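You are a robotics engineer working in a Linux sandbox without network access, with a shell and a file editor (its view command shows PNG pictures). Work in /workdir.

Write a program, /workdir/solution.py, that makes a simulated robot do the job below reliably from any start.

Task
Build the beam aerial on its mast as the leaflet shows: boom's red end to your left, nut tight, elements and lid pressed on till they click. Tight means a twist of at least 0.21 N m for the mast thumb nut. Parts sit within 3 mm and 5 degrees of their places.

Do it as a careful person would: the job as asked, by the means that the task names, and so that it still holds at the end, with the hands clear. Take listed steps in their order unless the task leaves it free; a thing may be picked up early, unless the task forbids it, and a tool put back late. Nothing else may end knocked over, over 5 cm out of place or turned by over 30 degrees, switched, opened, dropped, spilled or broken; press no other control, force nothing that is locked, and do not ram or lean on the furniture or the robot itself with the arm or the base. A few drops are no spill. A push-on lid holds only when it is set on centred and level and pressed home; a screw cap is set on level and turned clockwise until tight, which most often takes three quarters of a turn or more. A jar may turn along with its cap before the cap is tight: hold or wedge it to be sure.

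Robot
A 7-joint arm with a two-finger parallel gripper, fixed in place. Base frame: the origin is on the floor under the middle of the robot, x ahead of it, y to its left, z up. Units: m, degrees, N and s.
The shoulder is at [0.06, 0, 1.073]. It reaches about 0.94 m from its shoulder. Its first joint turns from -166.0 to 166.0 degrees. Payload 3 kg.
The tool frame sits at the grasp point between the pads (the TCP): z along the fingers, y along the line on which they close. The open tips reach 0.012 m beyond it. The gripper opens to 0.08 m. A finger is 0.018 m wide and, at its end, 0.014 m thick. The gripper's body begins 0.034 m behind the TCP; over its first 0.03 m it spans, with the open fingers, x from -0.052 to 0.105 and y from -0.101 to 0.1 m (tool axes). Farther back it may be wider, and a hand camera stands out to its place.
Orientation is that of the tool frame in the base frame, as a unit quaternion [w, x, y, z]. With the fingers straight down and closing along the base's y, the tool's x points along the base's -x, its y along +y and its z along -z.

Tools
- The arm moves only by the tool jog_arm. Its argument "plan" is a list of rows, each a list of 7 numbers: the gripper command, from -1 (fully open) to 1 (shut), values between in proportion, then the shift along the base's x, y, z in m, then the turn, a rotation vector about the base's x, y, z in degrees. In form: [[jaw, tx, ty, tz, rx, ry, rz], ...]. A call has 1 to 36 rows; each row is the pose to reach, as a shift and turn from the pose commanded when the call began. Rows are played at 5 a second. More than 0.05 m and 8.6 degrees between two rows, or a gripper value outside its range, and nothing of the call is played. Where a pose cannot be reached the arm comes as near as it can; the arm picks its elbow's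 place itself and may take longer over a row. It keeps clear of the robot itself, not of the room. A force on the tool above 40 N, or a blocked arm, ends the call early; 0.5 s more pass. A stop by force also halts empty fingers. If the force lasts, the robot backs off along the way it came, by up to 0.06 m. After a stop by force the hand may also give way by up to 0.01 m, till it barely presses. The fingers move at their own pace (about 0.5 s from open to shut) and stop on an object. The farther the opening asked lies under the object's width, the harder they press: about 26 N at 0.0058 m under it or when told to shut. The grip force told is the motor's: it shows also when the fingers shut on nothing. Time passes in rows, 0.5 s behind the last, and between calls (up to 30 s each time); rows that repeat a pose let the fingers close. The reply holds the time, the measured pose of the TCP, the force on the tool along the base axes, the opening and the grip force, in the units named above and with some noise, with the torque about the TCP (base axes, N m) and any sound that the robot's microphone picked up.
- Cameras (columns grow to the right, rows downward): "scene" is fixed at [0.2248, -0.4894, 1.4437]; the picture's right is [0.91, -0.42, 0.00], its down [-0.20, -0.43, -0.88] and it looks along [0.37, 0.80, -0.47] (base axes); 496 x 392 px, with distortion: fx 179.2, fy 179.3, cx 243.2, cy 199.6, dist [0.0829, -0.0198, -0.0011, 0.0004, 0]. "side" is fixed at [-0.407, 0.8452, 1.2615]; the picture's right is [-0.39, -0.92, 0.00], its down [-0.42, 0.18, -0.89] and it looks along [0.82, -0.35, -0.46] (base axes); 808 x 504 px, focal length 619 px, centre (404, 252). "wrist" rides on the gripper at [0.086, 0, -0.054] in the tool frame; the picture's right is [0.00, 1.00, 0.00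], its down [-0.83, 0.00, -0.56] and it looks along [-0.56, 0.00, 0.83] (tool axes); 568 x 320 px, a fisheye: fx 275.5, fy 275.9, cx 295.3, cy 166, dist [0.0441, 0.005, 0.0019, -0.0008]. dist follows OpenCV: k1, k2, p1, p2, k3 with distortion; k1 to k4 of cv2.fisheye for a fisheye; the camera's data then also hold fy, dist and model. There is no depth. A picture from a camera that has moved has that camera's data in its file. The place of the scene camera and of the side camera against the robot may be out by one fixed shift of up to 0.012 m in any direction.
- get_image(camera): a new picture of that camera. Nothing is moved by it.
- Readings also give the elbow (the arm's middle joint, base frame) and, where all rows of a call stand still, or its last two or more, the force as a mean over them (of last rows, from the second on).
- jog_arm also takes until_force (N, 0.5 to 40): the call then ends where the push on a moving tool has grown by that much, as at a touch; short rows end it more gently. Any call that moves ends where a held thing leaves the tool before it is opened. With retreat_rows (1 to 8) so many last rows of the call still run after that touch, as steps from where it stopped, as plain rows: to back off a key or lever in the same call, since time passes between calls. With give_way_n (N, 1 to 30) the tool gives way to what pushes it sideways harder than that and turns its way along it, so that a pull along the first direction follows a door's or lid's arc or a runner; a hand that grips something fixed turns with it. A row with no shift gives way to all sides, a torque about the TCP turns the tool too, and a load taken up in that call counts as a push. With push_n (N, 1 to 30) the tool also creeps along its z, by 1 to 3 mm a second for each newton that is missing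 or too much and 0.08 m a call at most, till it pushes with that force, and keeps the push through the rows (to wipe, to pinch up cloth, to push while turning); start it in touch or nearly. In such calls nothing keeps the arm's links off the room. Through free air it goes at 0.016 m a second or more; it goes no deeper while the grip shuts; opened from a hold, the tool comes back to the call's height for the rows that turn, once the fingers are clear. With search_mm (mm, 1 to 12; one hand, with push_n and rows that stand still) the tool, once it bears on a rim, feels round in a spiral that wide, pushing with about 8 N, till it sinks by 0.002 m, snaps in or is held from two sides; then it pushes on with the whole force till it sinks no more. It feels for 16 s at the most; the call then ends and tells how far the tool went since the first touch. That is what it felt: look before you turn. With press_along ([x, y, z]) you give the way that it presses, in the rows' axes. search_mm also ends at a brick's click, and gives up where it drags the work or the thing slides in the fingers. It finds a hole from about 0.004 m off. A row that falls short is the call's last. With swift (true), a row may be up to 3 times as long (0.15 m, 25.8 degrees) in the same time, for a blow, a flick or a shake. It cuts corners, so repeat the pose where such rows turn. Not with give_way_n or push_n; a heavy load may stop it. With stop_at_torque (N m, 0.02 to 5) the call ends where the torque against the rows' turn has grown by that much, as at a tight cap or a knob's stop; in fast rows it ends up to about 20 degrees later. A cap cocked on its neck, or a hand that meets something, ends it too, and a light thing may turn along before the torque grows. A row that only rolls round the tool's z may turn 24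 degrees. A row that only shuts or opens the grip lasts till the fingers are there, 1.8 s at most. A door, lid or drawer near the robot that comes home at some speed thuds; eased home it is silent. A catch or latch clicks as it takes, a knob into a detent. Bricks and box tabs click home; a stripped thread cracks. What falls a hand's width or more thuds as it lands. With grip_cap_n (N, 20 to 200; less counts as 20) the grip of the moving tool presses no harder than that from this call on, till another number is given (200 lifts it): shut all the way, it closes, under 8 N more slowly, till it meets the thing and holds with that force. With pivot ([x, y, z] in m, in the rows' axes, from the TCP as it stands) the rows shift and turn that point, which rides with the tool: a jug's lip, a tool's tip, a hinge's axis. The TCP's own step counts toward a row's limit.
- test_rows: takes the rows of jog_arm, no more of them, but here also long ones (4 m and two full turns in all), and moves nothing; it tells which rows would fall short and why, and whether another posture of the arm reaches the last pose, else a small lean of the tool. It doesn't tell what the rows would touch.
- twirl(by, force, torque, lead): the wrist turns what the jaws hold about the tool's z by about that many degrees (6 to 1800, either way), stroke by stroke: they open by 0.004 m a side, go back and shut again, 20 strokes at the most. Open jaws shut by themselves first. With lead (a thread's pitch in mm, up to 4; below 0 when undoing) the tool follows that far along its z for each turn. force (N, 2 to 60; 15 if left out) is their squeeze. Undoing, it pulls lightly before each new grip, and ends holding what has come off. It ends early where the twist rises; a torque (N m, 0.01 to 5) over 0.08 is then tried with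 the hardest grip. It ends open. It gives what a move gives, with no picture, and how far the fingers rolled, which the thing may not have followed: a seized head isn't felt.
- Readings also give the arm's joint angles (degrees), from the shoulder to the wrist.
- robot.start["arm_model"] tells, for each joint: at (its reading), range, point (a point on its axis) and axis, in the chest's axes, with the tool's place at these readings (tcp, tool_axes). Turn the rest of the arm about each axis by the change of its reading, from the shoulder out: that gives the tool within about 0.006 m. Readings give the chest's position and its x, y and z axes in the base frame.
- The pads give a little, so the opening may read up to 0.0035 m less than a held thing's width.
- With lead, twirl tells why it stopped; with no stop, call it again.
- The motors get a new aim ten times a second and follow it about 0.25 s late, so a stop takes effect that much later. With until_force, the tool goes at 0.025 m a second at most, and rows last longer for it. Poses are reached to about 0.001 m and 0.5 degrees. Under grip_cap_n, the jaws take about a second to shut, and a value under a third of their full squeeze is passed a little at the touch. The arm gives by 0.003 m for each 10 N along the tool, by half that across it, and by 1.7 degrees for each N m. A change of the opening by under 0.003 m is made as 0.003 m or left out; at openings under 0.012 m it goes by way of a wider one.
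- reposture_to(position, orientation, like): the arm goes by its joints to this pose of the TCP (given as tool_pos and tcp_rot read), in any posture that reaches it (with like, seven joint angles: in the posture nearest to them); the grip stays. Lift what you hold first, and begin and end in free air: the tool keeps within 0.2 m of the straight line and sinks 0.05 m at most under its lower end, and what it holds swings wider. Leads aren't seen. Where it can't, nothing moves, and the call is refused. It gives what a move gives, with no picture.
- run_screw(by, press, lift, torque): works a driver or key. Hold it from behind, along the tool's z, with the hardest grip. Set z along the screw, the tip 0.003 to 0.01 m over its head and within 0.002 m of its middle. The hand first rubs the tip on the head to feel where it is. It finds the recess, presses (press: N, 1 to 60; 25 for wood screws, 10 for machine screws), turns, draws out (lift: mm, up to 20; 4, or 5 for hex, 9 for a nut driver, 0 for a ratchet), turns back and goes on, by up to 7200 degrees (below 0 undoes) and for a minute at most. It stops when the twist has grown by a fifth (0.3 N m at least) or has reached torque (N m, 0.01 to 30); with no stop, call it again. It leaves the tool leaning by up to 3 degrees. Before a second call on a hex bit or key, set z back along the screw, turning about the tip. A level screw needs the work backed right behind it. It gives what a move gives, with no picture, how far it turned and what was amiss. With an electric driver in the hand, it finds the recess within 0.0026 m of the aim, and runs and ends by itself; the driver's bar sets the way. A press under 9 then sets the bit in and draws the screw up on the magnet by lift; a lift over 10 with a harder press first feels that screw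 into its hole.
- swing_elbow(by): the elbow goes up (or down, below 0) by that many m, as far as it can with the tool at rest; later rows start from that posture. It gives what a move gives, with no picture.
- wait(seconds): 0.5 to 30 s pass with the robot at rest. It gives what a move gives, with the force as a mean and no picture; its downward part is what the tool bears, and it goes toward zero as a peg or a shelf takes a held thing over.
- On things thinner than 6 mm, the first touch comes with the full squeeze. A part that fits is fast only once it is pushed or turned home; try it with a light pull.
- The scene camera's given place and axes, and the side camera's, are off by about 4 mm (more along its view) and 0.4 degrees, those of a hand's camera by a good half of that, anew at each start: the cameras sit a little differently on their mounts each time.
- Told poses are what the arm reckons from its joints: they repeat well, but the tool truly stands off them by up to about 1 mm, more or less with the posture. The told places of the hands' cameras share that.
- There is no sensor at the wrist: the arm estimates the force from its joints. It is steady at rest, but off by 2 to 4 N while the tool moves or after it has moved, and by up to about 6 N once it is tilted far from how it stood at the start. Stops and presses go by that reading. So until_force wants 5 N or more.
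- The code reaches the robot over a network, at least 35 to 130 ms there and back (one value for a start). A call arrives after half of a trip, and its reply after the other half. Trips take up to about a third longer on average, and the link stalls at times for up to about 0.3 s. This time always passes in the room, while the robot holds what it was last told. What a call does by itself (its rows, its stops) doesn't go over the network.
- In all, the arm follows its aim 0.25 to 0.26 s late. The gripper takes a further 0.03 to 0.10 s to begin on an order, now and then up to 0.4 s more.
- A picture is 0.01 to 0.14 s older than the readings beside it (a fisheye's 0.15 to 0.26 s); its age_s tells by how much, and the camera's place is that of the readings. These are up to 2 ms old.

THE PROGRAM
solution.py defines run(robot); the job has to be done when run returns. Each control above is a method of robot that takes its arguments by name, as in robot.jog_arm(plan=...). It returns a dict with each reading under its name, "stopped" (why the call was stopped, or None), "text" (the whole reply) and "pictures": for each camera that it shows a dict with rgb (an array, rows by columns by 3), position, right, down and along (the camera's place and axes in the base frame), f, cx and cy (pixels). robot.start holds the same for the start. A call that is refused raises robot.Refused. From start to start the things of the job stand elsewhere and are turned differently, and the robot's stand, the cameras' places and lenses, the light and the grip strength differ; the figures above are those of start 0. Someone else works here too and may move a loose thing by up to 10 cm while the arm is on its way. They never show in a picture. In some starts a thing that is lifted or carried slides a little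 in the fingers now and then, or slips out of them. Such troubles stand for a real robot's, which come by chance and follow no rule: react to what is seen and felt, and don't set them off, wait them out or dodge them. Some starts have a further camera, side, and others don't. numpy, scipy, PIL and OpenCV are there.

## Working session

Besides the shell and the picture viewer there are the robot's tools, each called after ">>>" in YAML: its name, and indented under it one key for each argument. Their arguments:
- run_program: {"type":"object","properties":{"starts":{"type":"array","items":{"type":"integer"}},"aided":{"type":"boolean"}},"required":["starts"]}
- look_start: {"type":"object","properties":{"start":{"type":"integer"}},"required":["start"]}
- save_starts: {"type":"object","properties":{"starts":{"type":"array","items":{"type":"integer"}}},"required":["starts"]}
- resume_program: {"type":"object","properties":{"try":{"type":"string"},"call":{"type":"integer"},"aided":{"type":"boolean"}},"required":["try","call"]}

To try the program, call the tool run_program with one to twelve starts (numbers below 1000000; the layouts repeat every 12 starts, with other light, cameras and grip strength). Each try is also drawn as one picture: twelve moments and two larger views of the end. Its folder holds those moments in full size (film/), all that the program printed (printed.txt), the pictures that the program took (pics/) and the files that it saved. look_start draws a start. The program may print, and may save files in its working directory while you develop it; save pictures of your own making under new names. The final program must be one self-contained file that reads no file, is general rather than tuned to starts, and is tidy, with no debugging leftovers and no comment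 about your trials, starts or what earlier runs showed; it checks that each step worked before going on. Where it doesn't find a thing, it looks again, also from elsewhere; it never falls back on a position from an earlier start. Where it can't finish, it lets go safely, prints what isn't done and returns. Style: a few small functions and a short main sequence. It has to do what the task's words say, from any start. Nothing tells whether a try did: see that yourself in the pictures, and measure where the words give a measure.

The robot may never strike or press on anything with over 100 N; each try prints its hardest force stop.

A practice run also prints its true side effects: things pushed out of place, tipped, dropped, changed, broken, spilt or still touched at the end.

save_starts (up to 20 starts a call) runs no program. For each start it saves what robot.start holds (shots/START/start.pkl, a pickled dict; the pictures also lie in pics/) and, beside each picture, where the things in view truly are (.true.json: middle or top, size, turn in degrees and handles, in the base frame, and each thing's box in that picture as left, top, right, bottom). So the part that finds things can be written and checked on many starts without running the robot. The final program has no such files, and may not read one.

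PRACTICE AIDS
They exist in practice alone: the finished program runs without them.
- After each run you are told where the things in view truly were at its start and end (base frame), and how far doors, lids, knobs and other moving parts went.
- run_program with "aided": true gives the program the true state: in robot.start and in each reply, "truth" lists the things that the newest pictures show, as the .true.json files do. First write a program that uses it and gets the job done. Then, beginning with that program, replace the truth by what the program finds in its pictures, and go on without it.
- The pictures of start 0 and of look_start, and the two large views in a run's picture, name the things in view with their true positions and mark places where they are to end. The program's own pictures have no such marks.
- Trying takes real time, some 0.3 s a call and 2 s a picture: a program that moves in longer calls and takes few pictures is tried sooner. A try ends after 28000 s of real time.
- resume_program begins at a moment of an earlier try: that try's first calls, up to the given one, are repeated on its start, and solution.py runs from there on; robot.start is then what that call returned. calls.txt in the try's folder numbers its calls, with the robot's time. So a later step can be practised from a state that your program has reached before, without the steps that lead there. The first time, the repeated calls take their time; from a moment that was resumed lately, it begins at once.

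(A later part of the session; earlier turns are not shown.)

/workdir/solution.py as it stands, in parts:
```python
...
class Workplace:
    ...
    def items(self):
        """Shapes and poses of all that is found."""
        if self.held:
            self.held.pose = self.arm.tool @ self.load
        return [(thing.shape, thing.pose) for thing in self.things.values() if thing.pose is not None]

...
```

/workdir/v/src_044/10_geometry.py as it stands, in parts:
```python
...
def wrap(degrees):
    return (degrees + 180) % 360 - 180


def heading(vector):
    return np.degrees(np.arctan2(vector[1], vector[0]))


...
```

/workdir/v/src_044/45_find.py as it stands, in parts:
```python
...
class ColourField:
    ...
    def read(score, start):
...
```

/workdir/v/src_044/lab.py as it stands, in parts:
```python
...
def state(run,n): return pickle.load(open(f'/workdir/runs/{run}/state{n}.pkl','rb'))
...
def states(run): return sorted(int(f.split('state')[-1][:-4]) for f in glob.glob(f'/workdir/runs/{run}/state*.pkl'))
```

>>> run_program:
  starts: [100001,100002,100003,100004,100005,100006,100007,100008,100009,100010,100011,100012]

```text
start 100001: the program ran to its end; ended at 1214 s after 598 calls; force stops 0; side effects: none; picture: runs/044_start100001/film.png
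truly, at the start (base frame, m): aerial boom middle [0.198, 0.483, 0.747], turned -43.0 degrees; mast thumb nut middle [0.567, 0.433, 0.747], turned 127.0 degrees; white reflector element middle [0.489, 0.57, 0.75], turned 54.0 degrees; black dipole element middle [0.233, 0.611, 0.757], turned -43.0 degrees; red director element middle [0.495, 0.377, 0.75], turned -177.0 degrees; orange director element middle [0.149, 0.785, 0.75], turned -81.0 degrees; yellow director element middle [0.37, 0.601, 0.753], turned -41.0 degrees; green director element middle [0.21, 0.656, 0.753], turned -47.0 degrees; blue director element middle [0.365, 0.44, 0.753], turned -59.0 degrees; purple director element middle [0.275, 0.516, 0.753], turned -70.0 degrees; dipole lid middle [0.303, 0.738, 0.746], turned -20.0 degrees
truly, at the end (base frame, m): aerial boom middle [0.39, 0.649, 0.807], turned -45.0 degrees; mast thumb nut middle [0.392, 0.647, 0.822], turned -140.0 degrees; white reflector element middle [0.267, 0.773, 0.817], turned 135.0 degrees; black dipole element middle [0.3, 0.741, 0.821], turned -45.0 degrees; red director element middle [0.332, 0.708, 0.817], turned 135.0 degrees; orange director element middle [0.363, 0.677, 0.817], turned 134.0 degrees; yellow director element middle [0.422, 0.617, 0.817], turned 134.0 degrees; green director element middle [0.454, 0.584, 0.817], turned -45.0 degrees; blue director element middle [0.487, 0.551, 0.817], turned -45.0 degrees; purple director element middle [0.519, 0.519, 0.817], turned -45.0 degrees; dipole lid middle [0.3, 0.741, 0.836], turned -46.0 degrees; beam aerial leaflet middle [0.46, 0.846, 0.873], turned -46.0 degrees; blue test plug middle [0.116, 0.843, 0.746], turned -45.0 degrees; blue test plug middle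 [0.08, 0.88, 0.746], turned -45.0 degrees; blue test lead middle [0.013, 0.777, 0.743]; black test plug middle [0.042, 0.917, 0.746], turned -45.0 degrees
the part slipped out of the fingers; looking again
The nut is tight at 0.3 N m.
the purple part has been moved; looking again
the part slipped out of the fingers; looking again
the part slipped out of the fingers; looking again
The aerial is built.

start 100002: the program ran to its end; ended at 1133 s after 560 calls; force stops 0; side effects: none; picture: runs/044_start100002/film.png
truly, at the start (base frame, m): aerial boom middle [0.398, 0.218, 0.747], turned -42.0 degrees; mast thumb nut middle [0.701, 0.306, 0.747], turned -24.0 degrees; white reflector element middle [0.576, 0.179, 0.753], turned -42.0 degrees; black dipole element middle [0.467, 0.349, 0.757], turned -41.0 degrees; red director element middle [0.801, 0.139, 0.75], turned 96.0 degrees; orange director element middle [0.317, 0.43, 0.75], turned -87.0 degrees; yellow director element middle [0.595, 0.3, 0.753], turned -34.0 degrees; green director element middle [0.412, 0.391, 0.753], turned -50.0 degrees; blue director element middle [0.619, 0.13, 0.753], turned -35.0 degrees; purple director element middle [0.487, 0.281, 0.75], turned 149.0 degrees; dipole lid middle [0.516, 0.622, 0.746], turned -148.0 degrees; swab tube middle [0.721, -0.057, 0.783], turned -35.0 degrees
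truly, at the end (base frame, m): aerial boom middle [0.602, 0.367, 0.807], turned -46.0 degrees; mast thumb nut middle [0.605, 0.364, 0.822], turned -66.0 degrees; white reflector element middle [0.481, 0.492, 0.817], turned -46.0 degrees; black dipole element middle [0.513, 0.459, 0.821], turned -46.0 degrees; red director element middle [0.545, 0.426, 0.817], turned -46.0 degrees; orange director element middle [0.576, 0.394, 0.817], turned -46.0 degrees; yellow director element middle [0.634, 0.334, 0.817], turned -46.0 degrees; green director element middle [0.666, 0.301, 0.817], turned -46.0 degrees; blue director element middle [0.698, 0.267, 0.817], turned 134.0 degrees; purple director element middle [0.729, 0.234, 0.817], turned -46.0 degrees; dipole lid middle [0.513, 0.459, 0.836], turned 134.0 degrees; blue test plug middle [0.328, 0.56, 0.746], turned -45.0 degrees; beam aerial leaflet middle [0.814, 0.461, 0.873], turned -61.0 degrees; blue test plug middle [0.292, 0.597, 0.746], turned -45.0 degrees; blue test lead middle [0.225, 0.494, 0.743]; black test plug middle [0.254, 0.635, 0.746], turned -45.0 degrees
The nut is tight at 0.3 N m.
the part slipped out of the fingers; looking again
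the part slipped out of the fingers; looking again
The aerial is built.

start 100003: the program ran to its end; ended at 903 s after 421 calls; force stops 0; side effects: none; picture: runs/044_start100003/film.png
truly, at the start (base frame, m): aerial boom middle [0.408, 0.377, 0.747], turned 3.0 degrees; mast thumb nut middle [0.691, 0.569, 0.747], turned 174.0 degrees; white reflector element middle [0.521, 0.582, 0.753], turned 4.0 degrees; black dipole element middle [0.317, 0.48, 0.757], turned 5.0 degrees; red director element middle [0.666, 0.457, 0.75], turned -166.0 degrees; orange director element middle [0.187, 0.565, 0.75], turned 25.0 degrees; yellow director element middle [0.446, 0.532, 0.75], turned -7.0 degrees; green director element middle [0.248, 0.504, 0.753], turned -2.0 degrees; blue director element middle [0.576, 0.61, 0.753], turned -9.0 degrees; purple director element middle [0.385, 0.496, 0.753], turned -4.0 degrees; dipole lid middle [0.274, 0.75, 0.746], turned -39.0 degrees
truly, at the end (base frame, m): aerial boom middle [0.417, 0.635, 0.807], turned 0.0 degrees; mast thumb nut middle [0.42, 0.635, 0.822], turned 141.0 degrees; white reflector element middle [0.242, 0.636, 0.817], turned 0.0 degrees; black dipole element middle [0.288, 0.636, 0.821], turned -1.0 degrees; red director element middle [0.334, 0.635, 0.817], turned 179.0 degrees; orange director element middle [0.378, 0.635, 0.817], turned 180.0 degrees; yellow director element middle [0.462, 0.635, 0.817], turned 0.0 degrees; green director element middle [0.508, 0.634, 0.817], turned -1.0 degrees; blue director element middle [0.554, 0.634, 0.817], turned 179.0 degrees; purple director element middle [0.6, 0.634, 0.817], turned 0.0 degrees; dipole lid middle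 [0.288, 0.636, 0.836], turned -1.0 degrees; blue test plug middle [0.086, 0.578, 0.746], turned 0.0 degrees; blue test plug middle [0.034, 0.578, 0.746], turned 0.0 degrees; beam aerial leaflet middle [0.551, 0.823, 0.873], turned -2.0 degrees; blue test lead middle [0.06, 0.458, 0.743]; black test plug middle [-0.019, 0.578, 0.746], turned 0.0 degrees
The nut is tight at 0.3 N m.
The aerial is built.

start 100004: the program ran to its end; ended at 992 s after 475 calls; force stops 0; side effects: none; picture: runs/044_start100004/film.png
truly, at the start (base frame, m): aerial boom middle [0.476, 0.292, 0.747], turned -89.0 degrees; mast thumb nut middle [0.767, 0.025, 0.747], turned 46.0 degrees; white reflector element middle [0.63, 0.15, 0.75], turned 83.0 degrees; black dipole element middle [0.619, 0.319, 0.757], turned -93.0 degrees; red director element middle [0.508, -0.006, 0.75], turned 161.0 degrees; orange director element middle [0.665, 0.459, 0.75], turned -46.0 degrees; yellow director element middle [0.555, 0.242, 0.753], turned -99.0 degrees; green director element middle [0.554, 0.397, 0.753], turned -95.0 degrees; blue director element middle [0.642, 0.072, 0.75], turned 85.0 degrees; purple director element middle [0.666, 0.257, 0.75], turned 104.0 degrees; dipole lid middle [0.808, 0.46, 0.746], turned 110.0 degrees; swab tube middle [0.52, -0.15, 0.783], turned -80.0 degrees; flux jar middle [0.605, -0.15, 0.764], turned -80.0 degrees; alcohol bottle middle [0.69, -0.15, 0.789], turned -80.0 degrees; yellow cloth middle [0.658, -0.45, 0.757], its own corners [[0.677, -0.335, 0.741], [0.642, -0.409, 0.741], [0.719, -0.491, 0.741], [0.555, -0.406, 0.742]], 28% lying open
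truly, at the end (base frame, m): aerial boom middle [0.735, 0.233, 0.807], turned -91.0 degrees; mast thumb nut middle [0.735, 0.23, 0.822], turned 76.0 degrees; white reflector element middle [0.739, 0.408, 0.817], turned -91.0 degrees; black dipole element middle [0.738, 0.362, 0.821], turned -91.0 degrees; red director element middle [0.737, 0.316, 0.817], turned -91.0 degrees; orange director element middle [0.736, 0.272, 0.817], turned -91.0 degrees; yellow director element middle [0.734, 0.188, 0.817], turned -91.0 degrees; green director element middle [0.733, 0.142, 0.817], turned -91.0 degrees; blue director element middle [0.732, 0.096, 0.817], turned -91.0 degrees; purple director element middle [0.731, 0.05, 0.817], turned -91.0 degrees; dipole lid middle [0.738, 0.362, 0.836], turned -91.0 degrees; beam aerial leaflet middle [0.927, 0.189, 0.873], turned -92.0 degrees; blue test plug middle [0.678, 0.564, 0.746], turned -90.0 degrees; blue test plug middle [0.678, 0.616, 0.746], turned -90.0 degrees; blue test lead middle [0.558, 0.59, 0.743]; black test plug middle [0.678, 0.669, 0.746], turned -90.0 degrees
The nut is tight at 0.3 N m.
The aerial is built.

start 100005: the program ran to its end; ended at 1051 s after 482 calls; force stops 0; side effects: none; picture: runs/044_start100005/film.png
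truly, at the start (base frame, m): aerial boom middle [0.282, 0.437, 0.747], turned -44.0 degrees; mast thumb nut middle [0.483, 0.43, 0.747], turned 135.0 degrees; white reflector element middle [0.468, 0.533, 0.753], turned -43.0 degrees; black dipole element middle [0.339, 0.744, 0.757], turned -35.0 degrees; red director element middle [0.54, 0.355, 0.75], turned -147.0 degrees; orange director element middle [0.131, 0.681, 0.75], turned -88.0 degrees; yellow director element middle [0.273, 0.604, 0.753], turned -50.0 degrees; green director element middle [0.207, 0.626, 0.753], turned -35.0 degrees; blue director element middle [0.54, 0.514, 0.753], turned -66.0 degrees; purple director element middle [0.374, 0.549, 0.75], turned -47.0 degrees; dipole lid middle [0.294, 0.817, 0.746], turned -56.0 degrees
truly, at the end (base frame, m): aerial boom middle [0.461, 0.649, 0.807], turned -45.0 degrees; mast thumb nut middle [0.463, 0.647, 0.822], turned 173.0 degrees; white reflector element middle [0.337, 0.772, 0.817], turned -45.0 degrees; black dipole element middle [0.37, 0.74, 0.821], turned -45.0 degrees; red director element middle [0.402, 0.707, 0.817], turned 135.0 degrees; orange director element middle [0.433, 0.676, 0.817], turned -45.0 degrees; yellow director element middle [0.493, 0.617, 0.817], turned -45.0 degrees; green director element middle [0.525, 0.584, 0.817], turned -45.0 degrees; blue director element middle [0.558, 0.552, 0.817], turned 135.0 degrees; purple director element middle [0.59, 0.519, 0.817], turned -45.0 degrees; dipole lid middle [0.37, 0.74, 0.836], turned 135.0 degrees; beam aerial leaflet middle [0.585, 0.757, 0.873], turned -47.0 degrees; blue test plug middle [0.187, 0.843, 0.746], turned -45.0 degrees; blue test plug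 middle [0.15, 0.88, 0.746], turned -45.0 degrees; blue test lead middle [0.084, 0.777, 0.743]; black test plug middle [0.113, 0.917, 0.746], turned -45.0 degrees
the white part has been moved; looking again
The nut is tight at 0.3 N m.
The aerial is built.

start 100006: the program ran to its end; ended at 1550 s after 805 calls; force stops 0; side effects: none; picture: runs/044_start100006/film.png
truly, at the start (base frame, m): aerial boom middle [0.217, 0.465, 0.747], turned -44.0 degrees; mast thumb nut middle [0.593, 0.543, 0.747], turned 164.0 degrees; white reflector element middle [0.441, 0.54, 0.75], turned 32.0 degrees; black dipole element middle [0.233, 0.624, 0.757], turned -47.0 degrees; red director element middle [0.498, 0.414, 0.75], turned -42.0 degrees; orange director element middle [0.179, 0.725, 0.75], turned 128.0 degrees; yellow director element middle [0.346, 0.622, 0.75], turned 6.0 degrees; green director element middle [0.193, 0.658, 0.753], turned -50.0 degrees; blue director element middle [0.384, 0.431, 0.753], turned -45.0 degrees; purple director element middle [0.286, 0.54, 0.753], turned -23.0 degrees; dipole lid middle [0.291, 0.798, 0.746], turned 70.0 degrees; swab tube middle [0.509, 0.226, 0.783], turned -35.0 degrees
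truly, at the end (base frame, m): aerial boom middle [0.39, 0.649, 0.807], turned -45.0 degrees; mast thumb nut middle [0.392, 0.647, 0.822], turned 62.0 degrees; white reflector element middle [0.266, 0.772, 0.817], turned -45.0 degrees; black dipole element middle [0.299, 0.74, 0.821], turned -45.0 degrees; red director element middle [0.332, 0.707, 0.817], turned 135.0 degrees; orange director element middle [0.363, 0.676, 0.817], turned 135.0 degrees; yellow director element middle [0.422, 0.617, 0.817], turned 135.0 degrees; green director element middle [0.455, 0.585, 0.817], turned -45.0 degrees; blue director element middle [0.487, 0.552, 0.817], turned -45.0 degrees; purple director element middle [0.52, 0.52, 0.817], turned -45.0 degrees; dipole lid middle [0.299, 0.74, 0.836], turned 135.0 degrees; blue test plug middle [0.116, 0.843, 0.746], turned -45.0 degrees; blue test plug middle [0.08, 0.88, 0.746], turned -45.0 degrees; beam aerial leaflet middle [0.63, 0.733, 0.873], turned -38.0 degrees; blue test lead middle [0.013, 0.777, 0.743]; black test plug middle [0.042, 0.917, 0.746], turned -45.0 degrees
The nut is tight at 0.3 N m.
the part slipped out of the fingers; looking again
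the part slipped out of the fingers; looking again
the part slipped out of the fingers; looking again
the fingers missed the lid part; looking again
the part slipped out of the fingers; looking again
The aerial is built.

start 100007: the program ran to its end; ended at 823 s after 384 calls; force stops 0; side effects: none; picture: runs/044_start100007/film.png
truly, at the start (base frame, m): aerial boom middle [0.3, 0.393, 0.747], turned -45.0 degrees; mast thumb nut middle [0.691, 0.368, 0.747], turned 30.0 degrees; white reflector element middle [0.459, 0.372, 0.753], turned -49.0 degrees; black dipole element middle [0.363, 0.53, 0.757], turned -55.0 degrees; red director element middle [0.547, 0.278, 0.753], turned -67.0 degrees; orange director element middle [0.222, 0.62, 0.75], turned 100.0 degrees; yellow director element middle [0.417, 0.393, 0.753], turned -44.0 degrees; green director element middle [0.293, 0.552, 0.75], turned 140.0 degrees; blue director element middle [0.512, 0.335, 0.75], turned -56.0 degrees; purple director element middle [0.446, 0.515, 0.753], turned -40.0 degrees; dipole lid middle [0.356, 0.62, 0.746], turned -158.0 degrees; blue test lead middle [0.119, 0.67, 0.743]; black test lead middle [0.045, 0.745, 0.743]; blue test plug middle [0.222, 0.737, 0.746], turned -45.0 degrees
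truly, at the end (base frame, m): aerial boom middle [0.496, 0.543, 0.807], turned -45.0 degrees; mast thumb nut middle [0.499, 0.541, 0.822], turned 110.0 degrees; white reflector element middle [0.372, 0.666, 0.817], turned -45.0 degrees; black dipole element middle [0.405, 0.633, 0.821], turned -45.0 degrees; red director element middle [0.437, 0.601, 0.817], turned -44.0 degrees; orange director element middle [0.469, 0.57, 0.817], turned -45.0 degrees; yellow director element middle [0.529, 0.511, 0.817], turned -45.0 degrees; green director element middle [0.561, 0.479, 0.817], turned 136.0 degrees; blue director element middle [0.594, 0.447, 0.817], turned -44.0 degrees; purple director element middle [0.627, 0.415, 0.817], turned -44.0 degrees; dipole lid middle [0.405, 0.633, 0.836], turned 135.0 degrees; beam aerial leaflet middle [0.6, 0.676, 0.873], turned -28.0 degrees; blue test plug middle [0.222, 0.737, 0.746], turned -45.0 degrees; blue test plug middle [0.186, 0.774, 0.746], turned -45.0 degrees; blue test lead middle [0.119, 0.67, 0.743]; black test plug middle [0.148, 0.811, 0.746], turned -45.0 degrees
The nut is tight at 0.3 N m.
The aerial is built.

start 100008: the program ran to its end; ended at 946 s after 454 calls; force stops 0; side effects: none; picture: runs/044_start100008/film.png
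truly, at the start (base frame, m): aerial boom middle [0.25, 0.528, 0.747], turned -45.0 degrees; mast thumb nut middle [0.513, 0.441, 0.747], turned -72.0 degrees; white reflector element middle [0.395, 0.514, 0.753], turned -51.0 degrees; black dipole element middle [0.266, 0.643, 0.757], turned -42.0 degrees; red director element middle [0.441, 0.353, 0.75], turned 104.0 degrees; orange director element middle [0.15, 0.743, 0.75], turned -179.0 degrees; yellow director element middle [0.341, 0.544, 0.753], turned -58.0 degrees; green director element middle [0.305, 0.778, 0.753], turned -53.0 degrees; blue director element middle [0.422, 0.63, 0.753], turned -39.0 degrees; purple director element middle [0.328, 0.619, 0.753], turned -61.0 degrees; dipole lid middle [0.231, 0.841, 0.746], turned -154.0 degrees; swab tube middle [0.544, 0.262, 0.783], turned -35.0 degrees; flux jar middle [0.605, 0.322, 0.764], turned -35.0 degrees; alcohol bottle middle [0.665, 0.382, 0.789], turned -35.0 degrees
truly, at the end (base frame, m): aerial boom middle [0.425, 0.685, 0.807], turned -46.0 degrees; mast thumb nut middle [0.428, 0.682, 0.822], turned -31.0 degrees; white reflector element middle [0.304, 0.81, 0.817], turned 134.0 degrees; black dipole element middle [0.336, 0.777, 0.821], turned -46.0 degrees; red director element middle [0.368, 0.744, 0.817], turned 135.0 degrees; orange director element middle [0.399, 0.712, 0.817], turned -46.0 degrees; yellow director element middle [0.457, 0.652, 0.817], turned -45.0 degrees; green director element middle [0.489, 0.619, 0.817], turned 134.0 degrees; blue director element middle [0.521, 0.586, 0.817], turned 134.0 degrees; purple director element middle [0.553, 0.553, 0.817], turned -46.0 degrees; dipole lid middle [0.336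, 0.777, 0.836], turned -46.0 degrees; beam aerial leaflet middle [0.582, 0.844, 0.873], turned -34.0 degrees; blue test plug middle [0.152, 0.879, 0.746], turned -45.0 degrees; blue test plug middle [0.115, 0.915, 0.746], turned -45.0 degrees; blue test lead middle [0.048, 0.812, 0.743]; black test plug middle [0.077, 0.953, 0.746], turned -45.0 degrees
The nut is tight at 0.3 N m.
the lid part has been moved; looking again
the part slipped out of the fingers; looking again
The aerial is built.

start 100009: the program ran to its end; ended at 838 s after 387 calls; force stops 0; side effects: none; picture: runs/044_start100009/film.png
truly, at the start (base frame, m): aerial boom middle [0.209, 0.469, 0.747], turned -47.0 degrees; mast thumb nut middle [0.511, 0.579, 0.747], turned -6.0 degrees; white reflector element middle [0.356, 0.478, 0.753], turned -56.0 degrees; black dipole element middle [0.251, 0.639, 0.757], turned -35.0 degrees; red director element middle [0.454, 0.343, 0.75], turned -169.0 degrees; orange director element middle [0.208, 0.738, 0.75], turned 50.0 degrees; yellow director element middle [0.346, 0.577, 0.753], turned -42.0 degrees; green director element middle [0.143, 0.653, 0.753], turned -35.0 degrees; blue director element middle [0.415, 0.43, 0.75], turned -38.0 degrees; purple director element middle [0.272, 0.581, 0.753], turned -46.0 degrees; dipole lid middle [0.314, 0.805, 0.746], turned -123.0 degrees
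truly, at the end (base frame, m): aerial boom middle [0.39, 0.65, 0.807], turned -44.0 degrees; mast thumb nut middle [0.392, 0.647, 0.822], turned 27.0 degrees; white reflector element middle [0.265, 0.772, 0.817], turned -44.0 degrees; black dipole element middle [0.298, 0.74, 0.821], turned -44.0 degrees; red director element middle [0.331, 0.708, 0.817], turned -44.0 degrees; orange director element middle [0.362, 0.677, 0.817], turned -45.0 degrees; yellow director element middle [0.422, 0.618, 0.817], turned -45.0 degrees; green director element middle [0.455, 0.586, 0.817], turned -44.0 degrees; blue director element middle [0.488, 0.553, 0.817], turned 136.0 degrees; purple director element middle [0.521, 0.521, 0.817], turned -45.0 degrees; dipole lid middle [0.298, 0.74, 0.836], turned -44.0 degrees; beam aerial leaflet middle [0.563, 0.769, 0.873], turned -43.0 degrees; blue test plug middle [0.116, 0.843, 0.746], turned -45.0 degrees; blue test plug middle [0.08, 0.88, 0.746], turned -45.0 degrees; blue test lead middle [0.013, 0.777, 0.743]; black test plug middle [0.042, 0.917, 0.746], turned -45.0 degrees
The nut is tight at 0.3 N m.
The aerial is built.

start 100010: the program ran to its end; ended at 943 s after 425 calls; force stops 0; side effects: none; picture: runs/044_start100010/film.png
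truly, at the start (base frame, m): aerial boom middle [0.211, 0.464, 0.747], turned -43.0 degrees; mast thumb nut middle [0.589, 0.503, 0.747], turned -138.0 degrees; white reflector element middle [0.343, 0.484, 0.753], turned -49.0 degrees; black dipole element middle [0.244, 0.607, 0.757], turned -42.0 degrees; red director element middle [0.461, 0.324, 0.75], turned 53.0 degrees; orange director element middle [0.088, 0.728, 0.75], turned 13.0 degrees; yellow director element middle [0.363, 0.586, 0.753], turned -52.0 degrees; green director element middle [0.248, 0.735, 0.75], turned -13.0 degrees; blue director element middle [0.471, 0.437, 0.75], turned -148.0 degrees; purple director element middle [0.268, 0.56, 0.753], turned -52.0 degrees; dipole lid middle [0.154, 0.778, 0.746], turned -152.0 degrees
truly, at the end (base frame, m): aerial boom middle [0.39, 0.65, 0.807], turned -44.0 degrees; mast thumb nut middle [0.392, 0.647, 0.822], turned -48.0 degrees; white reflector element middle [0.265, 0.772, 0.817], turned -44.0 degrees; black dipole element middle [0.298, 0.739, 0.821], turned -44.0 degrees; red director element middle [0.331, 0.707, 0.817], turned 136.0 degrees; orange director element middle [0.362, 0.676, 0.817], turned -44.0 degrees; yellow director element middle [0.422, 0.618, 0.817], turned 136.0 degrees; green director element middle [0.455, 0.585, 0.817], turned -44.0 degrees; blue director element middle [0.488, 0.553, 0.817], turned -44.0 degrees; purple director element middle [0.521, 0.521, 0.817], turned -44.0 degrees; dipole lid middle [0.298, 0.739, 0.836], turned -45.0 degrees; beam aerial leaflet middle [0.492, 0.791, 0.873], turned -29.0 degrees; blue test plug middle [0.116, 0.843, 0.746], turned -45.0 degrees; blue test plug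 middle [0.08, 0.88, 0.746], turned -45.0 degrees; blue test lead middle [0.013, 0.777, 0.743]; black test plug middle [0.042, 0.917, 0.746], turned -45.0 degrees
The nut is tight at 0.3 N m.
The aerial is built.

start 100011: the program ran to its end; ended at 1110 s after 568 calls; force stops 0; side effects: none; picture: runs/044_start100011/film.png
truly, at the start (base frame, m): aerial boom middle [0.32, 0.425, 0.747], turned -41.0 degrees; mast thumb nut middle [0.667, 0.496, 0.747], turned -88.0 degrees; white reflector element middle [0.538, 0.443, 0.75], turned 145.0 degrees; black dipole element middle [0.376, 0.536, 0.757], turned -40.0 degrees; red director element middle [0.554, 0.306, 0.75], turned 143.0 degrees; orange director element middle [0.251, 0.664, 0.75], turned -48.0 degrees; yellow director element middle [0.469, 0.47, 0.75], turned -31.0 degrees; green director element middle [0.353, 0.628, 0.753], turned -25.0 degrees; blue director element middle [0.539, 0.372, 0.753], turned -42.0 degrees; purple director element middle [0.412, 0.497, 0.753], turned -50.0 degrees; dipole lid middle [0.478, 0.686, 0.746], turned 61.0 degrees; blue test lead middle [0.154, 0.706, 0.743]; black test lead middle [0.08, 0.78, 0.743]; blue test plug middle [0.258, 0.772, 0.746], turned -45.0 degrees
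truly, at the end (base frame, m): aerial boom middle [0.531, 0.579, 0.807], turned -46.0 degrees; mast thumb nut middle [0.534, 0.576, 0.822], turned -58.0 degrees; white reflector element middle [0.411, 0.705, 0.816], turned -46.0 degrees; black dipole element middle [0.442, 0.672, 0.821], turned -46.0 degrees; red director element middle [0.474, 0.638, 0.817], turned -46.0 degrees; orange director element middle [0.505, 0.607, 0.817], turned 134.0 degrees; yellow director element middle [0.563, 0.546, 0.817], turned 134.0 degrees; green director element middle [0.595, 0.513, 0.817], turned 134.0 degrees; blue director element middle [0.627, 0.48, 0.817], turned -46.0 degrees; purple director element middle [0.659, 0.447, 0.817], turned -46.0 degrees; dipole lid middle [0.442, 0.672, 0.836], turned 134.0 degrees; blue test plug middle [0.258, 0.772, 0.746], turned -45.0 degrees; beam aerial leaflet middle [0.741, 0.711, 0.873], turned -51.0 degrees; blue test plug middle [0.221, 0.809, 0.746], turned -45.0 degrees; blue test lead middle [0.154, 0.706, 0.743]; black test plug middle [0.183, 0.847, 0.746], turned -45.0 degrees
The nut is tight at 0.3 N m.
the part slipped out of the fingers; looking again
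the part slipped out of the fingers; looking again
The aerial is built.

start 100012: the program ran to its end; ended at 790 s after 372 calls; force stops 0; side effects: none; picture: runs/044_start100012/film.png
truly, at the start (base frame, m): aerial boom middle [0.197, 0.5, 0.747], turned -44.0 degrees; mast thumb nut middle [0.568, 0.599, 0.747], turned 85.0 degrees; white reflector element middle [0.504, 0.482, 0.75], turned 24.0 degrees; black dipole element middle [0.309, 0.611, 0.757], turned 129.0 degrees; red director element middle [0.522, 0.323, 0.75], turned 78.0 degrees; orange director element middle [0.146, 0.675, 0.75], turned 119.0 degrees; yellow director element middle [0.388, 0.514, 0.753], turned -38.0 degrees; green director element middle [0.234, 0.635, 0.753], turned -57.0 degrees; blue director element middle [0.397, 0.43, 0.753], turned -43.0 degrees; purple director element middle [0.302, 0.512, 0.753], turned -28.0 degrees; dipole lid middle [0.414, 0.777, 0.746], turned -106.0 degrees; swab tube middle [0.544, 0.191, 0.783], turned -35.0 degrees; flux jar middle [0.605, 0.251, 0.764], turned -35.0 degrees
truly, at the end (base frame, m): aerial boom middle [0.426, 0.614, 0.807], turned -45.0 degrees; mast thumb nut middle [0.428, 0.612, 0.822], turned -54.0 degrees; white reflector element middle [0.303, 0.738, 0.817], turned 135.0 degrees; black dipole element middle [0.335, 0.706, 0.821], turned 135.0 degrees; red director element middle [0.368, 0.673, 0.817], turned 135.0 degrees; orange director element middle [0.399, 0.641, 0.817], turned -45.0 degrees; yellow director element middle [0.457, 0.581, 0.817], turned -46.0 degrees; green director element middle [0.49, 0.549, 0.817], turned -45.0 degrees; blue director element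 middle [0.522, 0.516, 0.817], turned -46.0 degrees; purple director element middle [0.554, 0.483, 0.817], turned -45.0 degrees; dipole lid middle [0.335, 0.706, 0.836], turned 134.0 degrees; blue test plug middle [0.152, 0.808, 0.746], turned -45.0 degrees; beam aerial leaflet middle [0.568, 0.848, 0.873], turned -42.0 degrees; blue test plug middle [0.115, 0.845, 0.746], turned -45.0 degrees; blue test lead middle [0.048, 0.741, 0.743]; black test plug middle [0.077, 0.882, 0.746], turned -45.0 degrees
The nut is tight at 0.3 N m.
The aerial is built.
```

```bash
cd /workdir
cmp solution.py v/sol_044.py && echo same; ls runs/044_start100006 runs/044_start100006/film; cat > /tmp/chk.py <<'E'
import numpy as np
# x, y, z, turn of boom, nut, white, black, red, orange, yellow, green, blue, purple, lid as told after the run
D={
100001:"390 649 807 -45;392 647 822 0;267 773 817 135;300 741 821 -45;332 708 817 135;363 677 817 134;422 617 817 134;454 584 817 -45;487 551 817 -45;519 519 817 -45;300 741 836 -46",
100002:"602 367 807 -46;605 364 822 0;481 492 817 -46;513 459 821 -46;545 426 817 -46;576 394 817 -46;634 334 817 -46;666 301 817 -46;698 267 817 134;729 234 817 -46;513 459 836 134",
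100003:"417 635 807 0;420 635 822 0;242 636 817 0;288 636 821 -1;334 635 817 179;378 635 817 180;462 635 817 0;508 634 817 -1;554 634 817 179;600 634 817 0;288 636 836 -1",
100004:"735 233 807 -91;735 230 822 0;739 408 817 -91;738 362 821 -91;737 316 817 -91;736 272 817 -91;734 188 817 -91;733 142 817 -91;732 96 817 -91;731 50 817 -91;738 362 836 -91",
100005:"461 649 807 -45;463 647 822 0;337 772 817 -45;370 740 821 -45;402 707 817 135;433 676 817 -45;493 617 817 -45;525 584 817 -45;558 552 817 135;590 519 817 -45;370 740 836 135",
100006:"390 649 807 -45;392 647 822 0;266 772 817 -45;299 740 821 -45;332 707 817 135;363 676 817 135;422 617 817 135;455 585 817 -45;487 552 817 -45;520 520 817 -45;299 740 836 135",
100007:"496 543 807 -45;499 541 822 0;372 666 817 -45;405 633 821 -45;437 601 817 -44;469 570 817 -45;529 511 817 -45;561 479 817 136;594 447 817 -44;627 415 817 -44;405 633 836 135",
100008:"425 685 807 -46;428 682 822 0;304 810 817 134;336 777 821 -46;368 744 817 135;399 712 817 -46;457 652 817 -45;489 619 817 134;521 586 817 134;553 553 817 -46;336 777 836 -46",
100009:"390 650 807 -44;392 647 822 0;265 772 817 -44;298 740 821 -44;331 708 817 -44;362 677 817 -45;422 618 817 -45;455 586 817 -44;488 553 817 136;521 521 817 -45;298 740 836 -44",
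100010:"390 650 807 -44;392 647 822 0;265 772 817 -44;298 739 821 -44;331 707 817 136;362 676 817 -44;422 618 817 136;455 585 817 -44;488 553 817 -44;521 521 817 -44;298 739 836 -45",
100011:"531 579 807 -46;534 576 822 0;411 705 816 -46;442 672 821 -46;474 638 817 -46;505 607 817 134;563 546 817 134;595 513 817 134;627 480 817 -46;659 447 817 -46;442 672 836 134",
100012:"426 614 807 -45;428 612 822 0;303 738 817 135;335 706 821 135;368 673 817 135;399 641 817 -45;457 581 817 -46;490 549 817 -45;522 516 817 -46;554 483 817 -45;335 706 836 134"}
H=np.array([-178,-132,-86,-42,42,88,134,180,-132]); Z=np.array([817,821,817,817,817,817,817,817,836])
for s,t in D.items():
    a=np.array([r.split() for r in t.split(';')],float); nut=a[1]; P=a[2:]
    d=P[7,:2]-P[0,:2]; d/=np.linalg.norm(d); yaw=np.degrees(np.arctan2(d[1],d[0])); nom=round(yaw/45)*45
    e=np.linalg.norm(np.c_[P[:,:2]-nut[:2]-H[:,None]*d,P[:,2]-Z],axis=1); n=np.array([np.cos(np.radians(nom)),np.sin(np.radians(nom))])
    e2=np.linalg.norm(P[:,:2]-nut[:2]-H[:,None]*n,axis=1)
    print(s,f'boom off the mast {yaw-nom:+.1f} deg | worst part off its hole {e.max():.1f} mm, {abs((P[:,3]-yaw+90)%180-90).max():.1f} deg | off the ideal line {e2.max():.1f} mm')
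E
python3 /tmp/chk.py
```

```text
same
runs/044_start100006:
calls.txt
film
film.png
pics
printed.txt
solution.py

runs/044_start100006/film:
00_0s.png
01_35s.png
02_105s.png
03_135s.png
04_204s.png
05_379s.png
06_528s.png
07_735s.png
08_1009s.png
09_1183s.png
10_1383s.png
11_1550s.png
100001 boom off the mast -0.2 deg | worst part off its hole 1.1 mm, 0.8 deg | off the ideal line 1.5 mm
100002 boom off the mast -1.1 deg | worst part off its hole 0.8 mm, 0.1 deg | off the ideal line 4.3 mm
100003 boom off the mast -0.3 deg | worst part off its hole 0.5 mm, 0.7 deg | off the ideal line 1.0 mm
100004 boom off the mast -1.3 deg | worst part off its hole 0.1 mm, 0.3 deg | off the ideal line 4.0 mm
100005 boom off the mast +0.0 deg | worst part off its hole 0.9 mm, 0.0 deg | off the ideal line 0.9 mm
100006 boom off the mast +0.2 deg | worst part off its hole 1.2 mm, 0.2 deg | off the ideal line 1.1 mm
100007 boom off the mast +0.5 deg | worst part off its hole 0.8 mm, 0.5 deg | off the ideal line 1.5 mm
100008 boom off the mast -0.9 deg | worst part off its hole 0.4 mm, 0.9 deg | off the ideal line 2.9 mm
100009 boom off the mast +0.6 deg | worst part off its hole 0.9 mm, 0.6 deg | off the ideal line 2.1 mm
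100010 boom off the mast +0.6 deg | worst part off its hole 0.5 mm, 0.6 deg | off the ideal line 2.1 mm
100011 boom off the mast -1.1 deg | worst part off its hole 1.3 mm, 0.1 deg | off the ideal line 4.2 mm
100012 boom off the mast -0.5 deg | worst part off its hole 1.2 mm, 0.5 deg | off the ideal line 2.1 mm
```

View /workdir/runs/044_start100006/film.png

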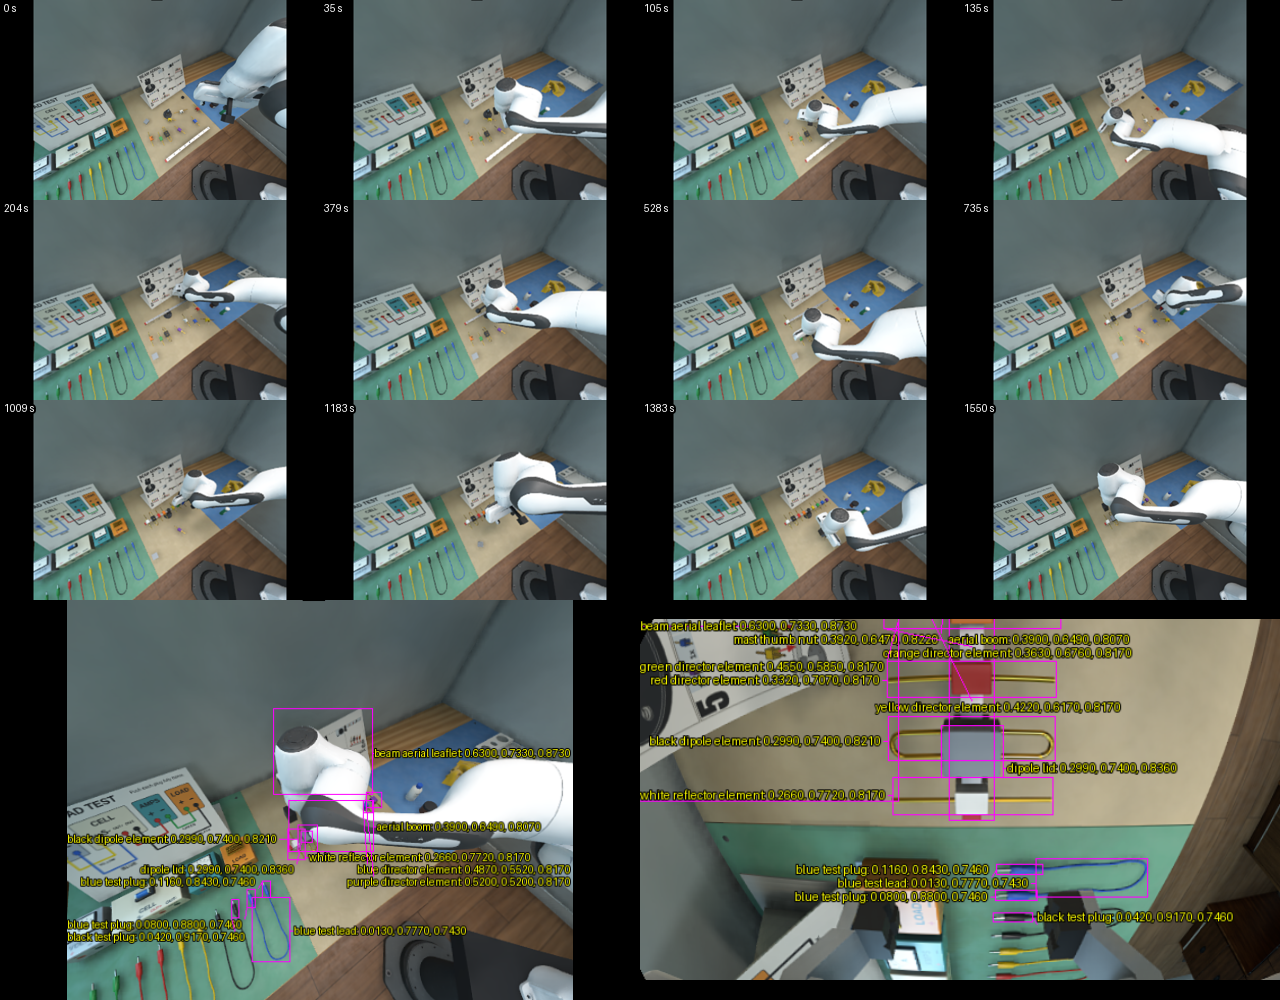

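```bash
cd /workdir && cat > /tmp/by.py <<'E'
import sys,os
exec(open('/workdir/src/lab.py').read())
for d in sorted(glob.glob('/workdir/runs/04[2-9]*/')+glob.glob('/workdir/runs/02[36]*/')):
    run=d.split('/')[-2]; S=states(run)
    if not S or (len(sys.argv)>1 and not run.startswith(sys.argv[1])): continue
    out=[]; 
    for n in S:
        T=state(run,n)[5]; y=heading(T['mast'][0][:3,0]); nom=round(y/45)*45
        if not T['boom'][1]: out.append(('n' if T['nut'][1] else '')+f"{wrap(heading(T['boom'][0][:3,0])-nom):+.1f}")
    m0=heading(state(run,S[0])[5]['mast'][0][:3,0])-nom
    print(run,f'mast {m0:+.2f} -> {y-nom:+.2f} | boom',' '.join(out))
E
export OMP_NUM_THREADS=1; python3 /tmp/by.py | cut -c1-200
```

```text
023_start36 mast -0.09 -> -0.08 | boom n-0.1 +1.1 +1.2 +1.2 +1.2 +1.2 +1.2 +1.2 +1.1 +1.1 +1.1 +1.2 +1.3
023_start37 mast -0.03 -> -0.03 | boom n-0.0 +0.3 +0.3 +0.3 +0.3 +0.2 +0.2 +0.2 +0.2 +0.2 +0.2 +0.2 +0.3 +0.3 +0.3 +0.3
023_start38 mast -0.05 -> -0.03 | boom n-0.0 -0.1 -0.1 -0.1 -0.1 -0.1 -0.1 -0.1 -0.1 -0.1 -0.1 -0.1 -0.1 -0.1 -0.1 -0.1 -0.1 -0.1 -0.1
023_start39 mast -0.24 -> -0.23 | boom n-0.2 +0.9 +0.9 +0.9 +0.9 +0.9 +0.9 +0.9 +0.9 +0.9 +0.9 +0.9 +0.9 +0.9 +0.9 +0.9 +1.0 +1.0 +1.0 +1.0
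023_start40 mast -0.21 -> -0.21 | boom n-0.2 +0.9 +1.0 +1.1 +1.1 +1.1 +0.9 +0.9 +0.9 +0.8 +0.9 +0.9 +0.9 +0.9
023_start41 mast +0.04 -> +0.03 | boom n+0.0 -0.0 -0.0 -0.0 -0.1 -0.1 -0.1 -0.1 -0.0 -0.1 -0.0 -0.0 -0.1 +0.0
023_start42 mast +0.11 -> +0.10 | boom n+0.1 +1.1 +1.1 +1.3 +1.3 +1.3 +1.3 +1.3 +1.3 +1.3 +1.3 +1.3 +1.4 +1.3 +1.3 +1.3 +1.4
023_start43 mast -0.28 -> -0.28 | boom n-0.3 +0.7 +0.7 +0.8 +0.7 +0.7 +0.7 +0.7 +0.8 +0.8 +0.8 +0.8 +0.8 +0.8 +0.8 +0.8 +0.8 +0.8
023_start44 mast -0.23 -> -0.23 | boom n-0.2 n-0.2 +0.1 +0.1 +0.1 +1.1 +1.1 +1.1 +1.1 +1.1 +1.1 +1.1 +1.1 +1.0 +1.0 +1.0 +1.0 +1.0 +1.1 +1.1 +1.0
023_start45 mast -0.05 -> -0.07 | boom n-0.1 -1.2 -1.2 -1.2 -1.2 -1.2 -1.2 -1.2 -1.2 -1.2 -1.2 -1.2 -1.2 -1.2 -1.3 -1.2 -1.2 -1.2 -1.2 -1.2 -1.2
023_start46 mast -0.15 -> -0.16 | boom n-0.2 -0.2 -0.2 -0.2 -0.2 -0.2 -0.2 -0.2 -0.2 -0.2 -0.2 -0.2 -0.2 -0.2 -0.3 -0.2
023_start47 mast -0.13 -> -0.12 | boom n-0.1 +0.1 +0.1 +0.1 +0.1 +0.1 +0.2 +0.1 +0.1 +0.1 +0.1 +0.1 +0.2 +0.2 +0.1 +0.1
026_start48 mast -0.15 -> -0.14 | boom n-0.1 n-0.1 +0.6 +0.7 +0.7 +0.6 +0.6 +0.6 +0.8 +0.8 +0.7 +0.8 +0.7 +0.8 +0.8 +0.8
026_start49 mast -0.09 -> -0.07 | boom n-0.1 n-0.1 n-0.1 +0.1 +0.1 +0.1 +0.1 +0.1 +0.1 +0.1 +0.1 +0.1 +0.1 -0.0 +0.1 +0.1 +0.1 +0.1 +0.2 +0.2 +0.2
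026_start50 mast -0.19 -> -0.19 | boom n-0.2 n-0.2 n-0.2 +0.3 +0.3 +0.3 +0.3 +0.4 +0.4 +0.4 +0.4 +0.5 +0.5 +0.5 +0.4 +0.4 +0.4 +0.4 +0.4 +0.4 +0.5 +0.5 +0.5
026_start53 mast -0.04 -> -0.07 | boom n-0.1 n-0.1 n-0.1 n-0.1 n-0.1 n+0.1 n+0.1 n+0.1 n+0.1 -0.0 -0.0 -0.1 -0.1 -0.1 -0.1 -0.1 -0.0 -0.0 -0.0 -0.0 -0.0 +0.0 +0.0
026_start54 mast -0.06 -> -0.07 | boom n-0.1 n-0.1 n-0.1 n-0.1 n-0.1 n-0.1 n-0.1 n-0.1 n-0.1 n-0.1
026_start55 mast -0.30 -> -0.28 | boom n-0.3 n-0.3 +0.9 +0.9 +1.0 +1.0 -0.3 -0.4 -0.2 -0.1 -0.1 -0.1 -0.1 -0.1 -0.1 -0.1 +0.4 +0.4 +0.4 +0.4 +0.4 +0.4 +0.4 +0.4 +0.4 +0.3 +0.3 +0.3 +0.3 +0.3 +0.3 +0.3
026_start56 mast -0.32 -> -0.32 | boom n-0.3 n-0.3 n-0.3 n-0.3 n-0.3 +0.7 +0.7 +0.7 +0.7 +0.7 +0.9 +0.9 +0.9 +0.9 +0.9 +0.9 +0.9 +0.9 +0.9 +1.0 +1.0 +1.0 +0.9 +0.9 +1.0 +1.0 +1.0 +1.0 +1.0 +1.0 +1.0 +
026_start57 mast -0.05 -> -0.03 | boom n-0.0 n-0.0 n-0.0 n-0.0 n-0.0 n-0.0 n-0.0 n-0.0 n-0.0 n-0.0 n-0.0 n-0.0 n-0.0 n-0.0 n-0.0 n-0.0 n-0.0 n-0.0 n-0.0 n-0.0 n-0.0 n-0.0 n-0.0 n-0.0
026_start58 mast +0.10 -> +0.09 | boom n+0.1 n+0.1 n+0.1 n-0.0 n-0.0 n-0.0 n-0.0 -0.0 -0.0 -0.0 -0.0 +0.1 +0.1 +0.1 +0.1 +0.1 +0.1 +0.1 +0.1 +0.1 +0.1 +0.1 +0.2 +0.1 +0.1 +0.1 +0.1 +0.1 +0.1 +0.1 +0.1
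026_start59 mast +0.03 -> +0.02 | boom n+0.0 n+0.0 +1.1 +1.1 +1.2 +1.2 +1.2 +1.2 +1.3 +1.3 +1.3 +1.3 +1.2 +1.2 +1.3 +1.3 +1.2 +1.2 +1.2 +1.2 +1.2 +1.2 +1.2 +1.2 +1.2
042_start14 mast -0.12 -> -0.09 | boom n-0.1 +1.1 +1.2 +1.1 +1.1 +1.1 +1.1 +1.1 +1.1 +1.1 +1.1 +1.1 +1.1 +1.1 +1.1 +1.1 +1.1 +1.1 +1.1 +1.0 +1.0 +1.0 +1.1 +1.2
042_start31 mast -0.14 -> -0.11 | boom n-0.1 -1.0 -1.0 -1.2 -1.0 -1.0 -1.0 -1.0 -1.0 -1.0 -1.0 -1.0 -1.0 -0.9 -0.9 -0.9 -0.9
042_start33 mast -0.25 -> -0.27 | boom n-0.3 -1.1 -1.1 -1.2 -1.2 -1.2 -1.2 -1.2 -1.2 -1.2 -1.2 -1.2 -1.1 -1.1 -1.1 -1.2
042_start50 mast -0.13 -> -0.11 | boom n-0.1 +1.1 +1.1 +0.9 +0.9 +0.9 +0.9 +1.1 +1.1 +1.1 +1.1 +1.1 +1.1 +1.1 +1.1 +1.1 +1.1 +1.2
042_start58 mast +0.16 -> +0.13 | boom n+0.1 +1.0 +1.0 +1.0 +1.0 +1.1 +1.1 +1.1 +1.1 +1.1 +1.1 +1.1 +1.1 +1.1 +1.2 +1.2 +1.2
042_start59 mast -0.05 -> -0.03 | boom n-0.0 +0.6 +0.6 +0.7 +0.7 +0.7 +0.6 +0.6 +0.7 +0.6 +0.6 +0.7 +0.7 +0.7 +0.7
043_start212 mast -0.02 -> -0.03 | boom n-0.0 n-0.0 +0.8 +0.8 +0.8 +0.7 +1.2 +1.2 +1.2 +1.2 +1.2 +1.2 +1.2 +1.1 +1.2 +1.1 +1.1 +1.1 +1.2 +1.2 +1.2
043_start219 mast -0.10 -> -0.09 | boom n-0.1 +0.5 +0.5 +0.5 +0.5 +0.5 +0.5 +0.5 +0.6 +0.6 +0.6 +0.6 +0.6 +0.6 +0.6 +0.5 +0.5 +0.5 +0.6 +0.6 +0.6 +0.7
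043_start254 mast -0.11 -> -0.11 | boom n-0.1 +1.2 +1.3 +1.4 +1.4 +1.4 +1.4 +1.4 +1.4 +1.4 +1.4 +1.3 +1.4 +1.4 +1.4 +1.4 +1.4 +1.4 +1.4
043_start259 mast -0.12 -> -0.11 | boom n-0.1 -1.0 -1.0 -1.2 -1.2 -1.2 -1.2 -0.9 -0.9 -0.9 -0.9 -1.0 -1.0 -1.0 -1.0 -0.9 -0.9 -0.9
043_start264 mast -0.14 -> -0.14 | boom n-0.1 -0.4 -0.3 -0.3 -0.3 -0.3 -0.3 -0.3 -0.3 -0.4 -0.4 -0.4 -0.3 -0.4
043_start312 mast -0.10 -> -0.11 | boom n-0.1 +0.5 +0.5 +0.5 +0.5 +0.5 +0.5 +0.5 +0.5 +0.5 +0.5 +0.5 +0.6
```

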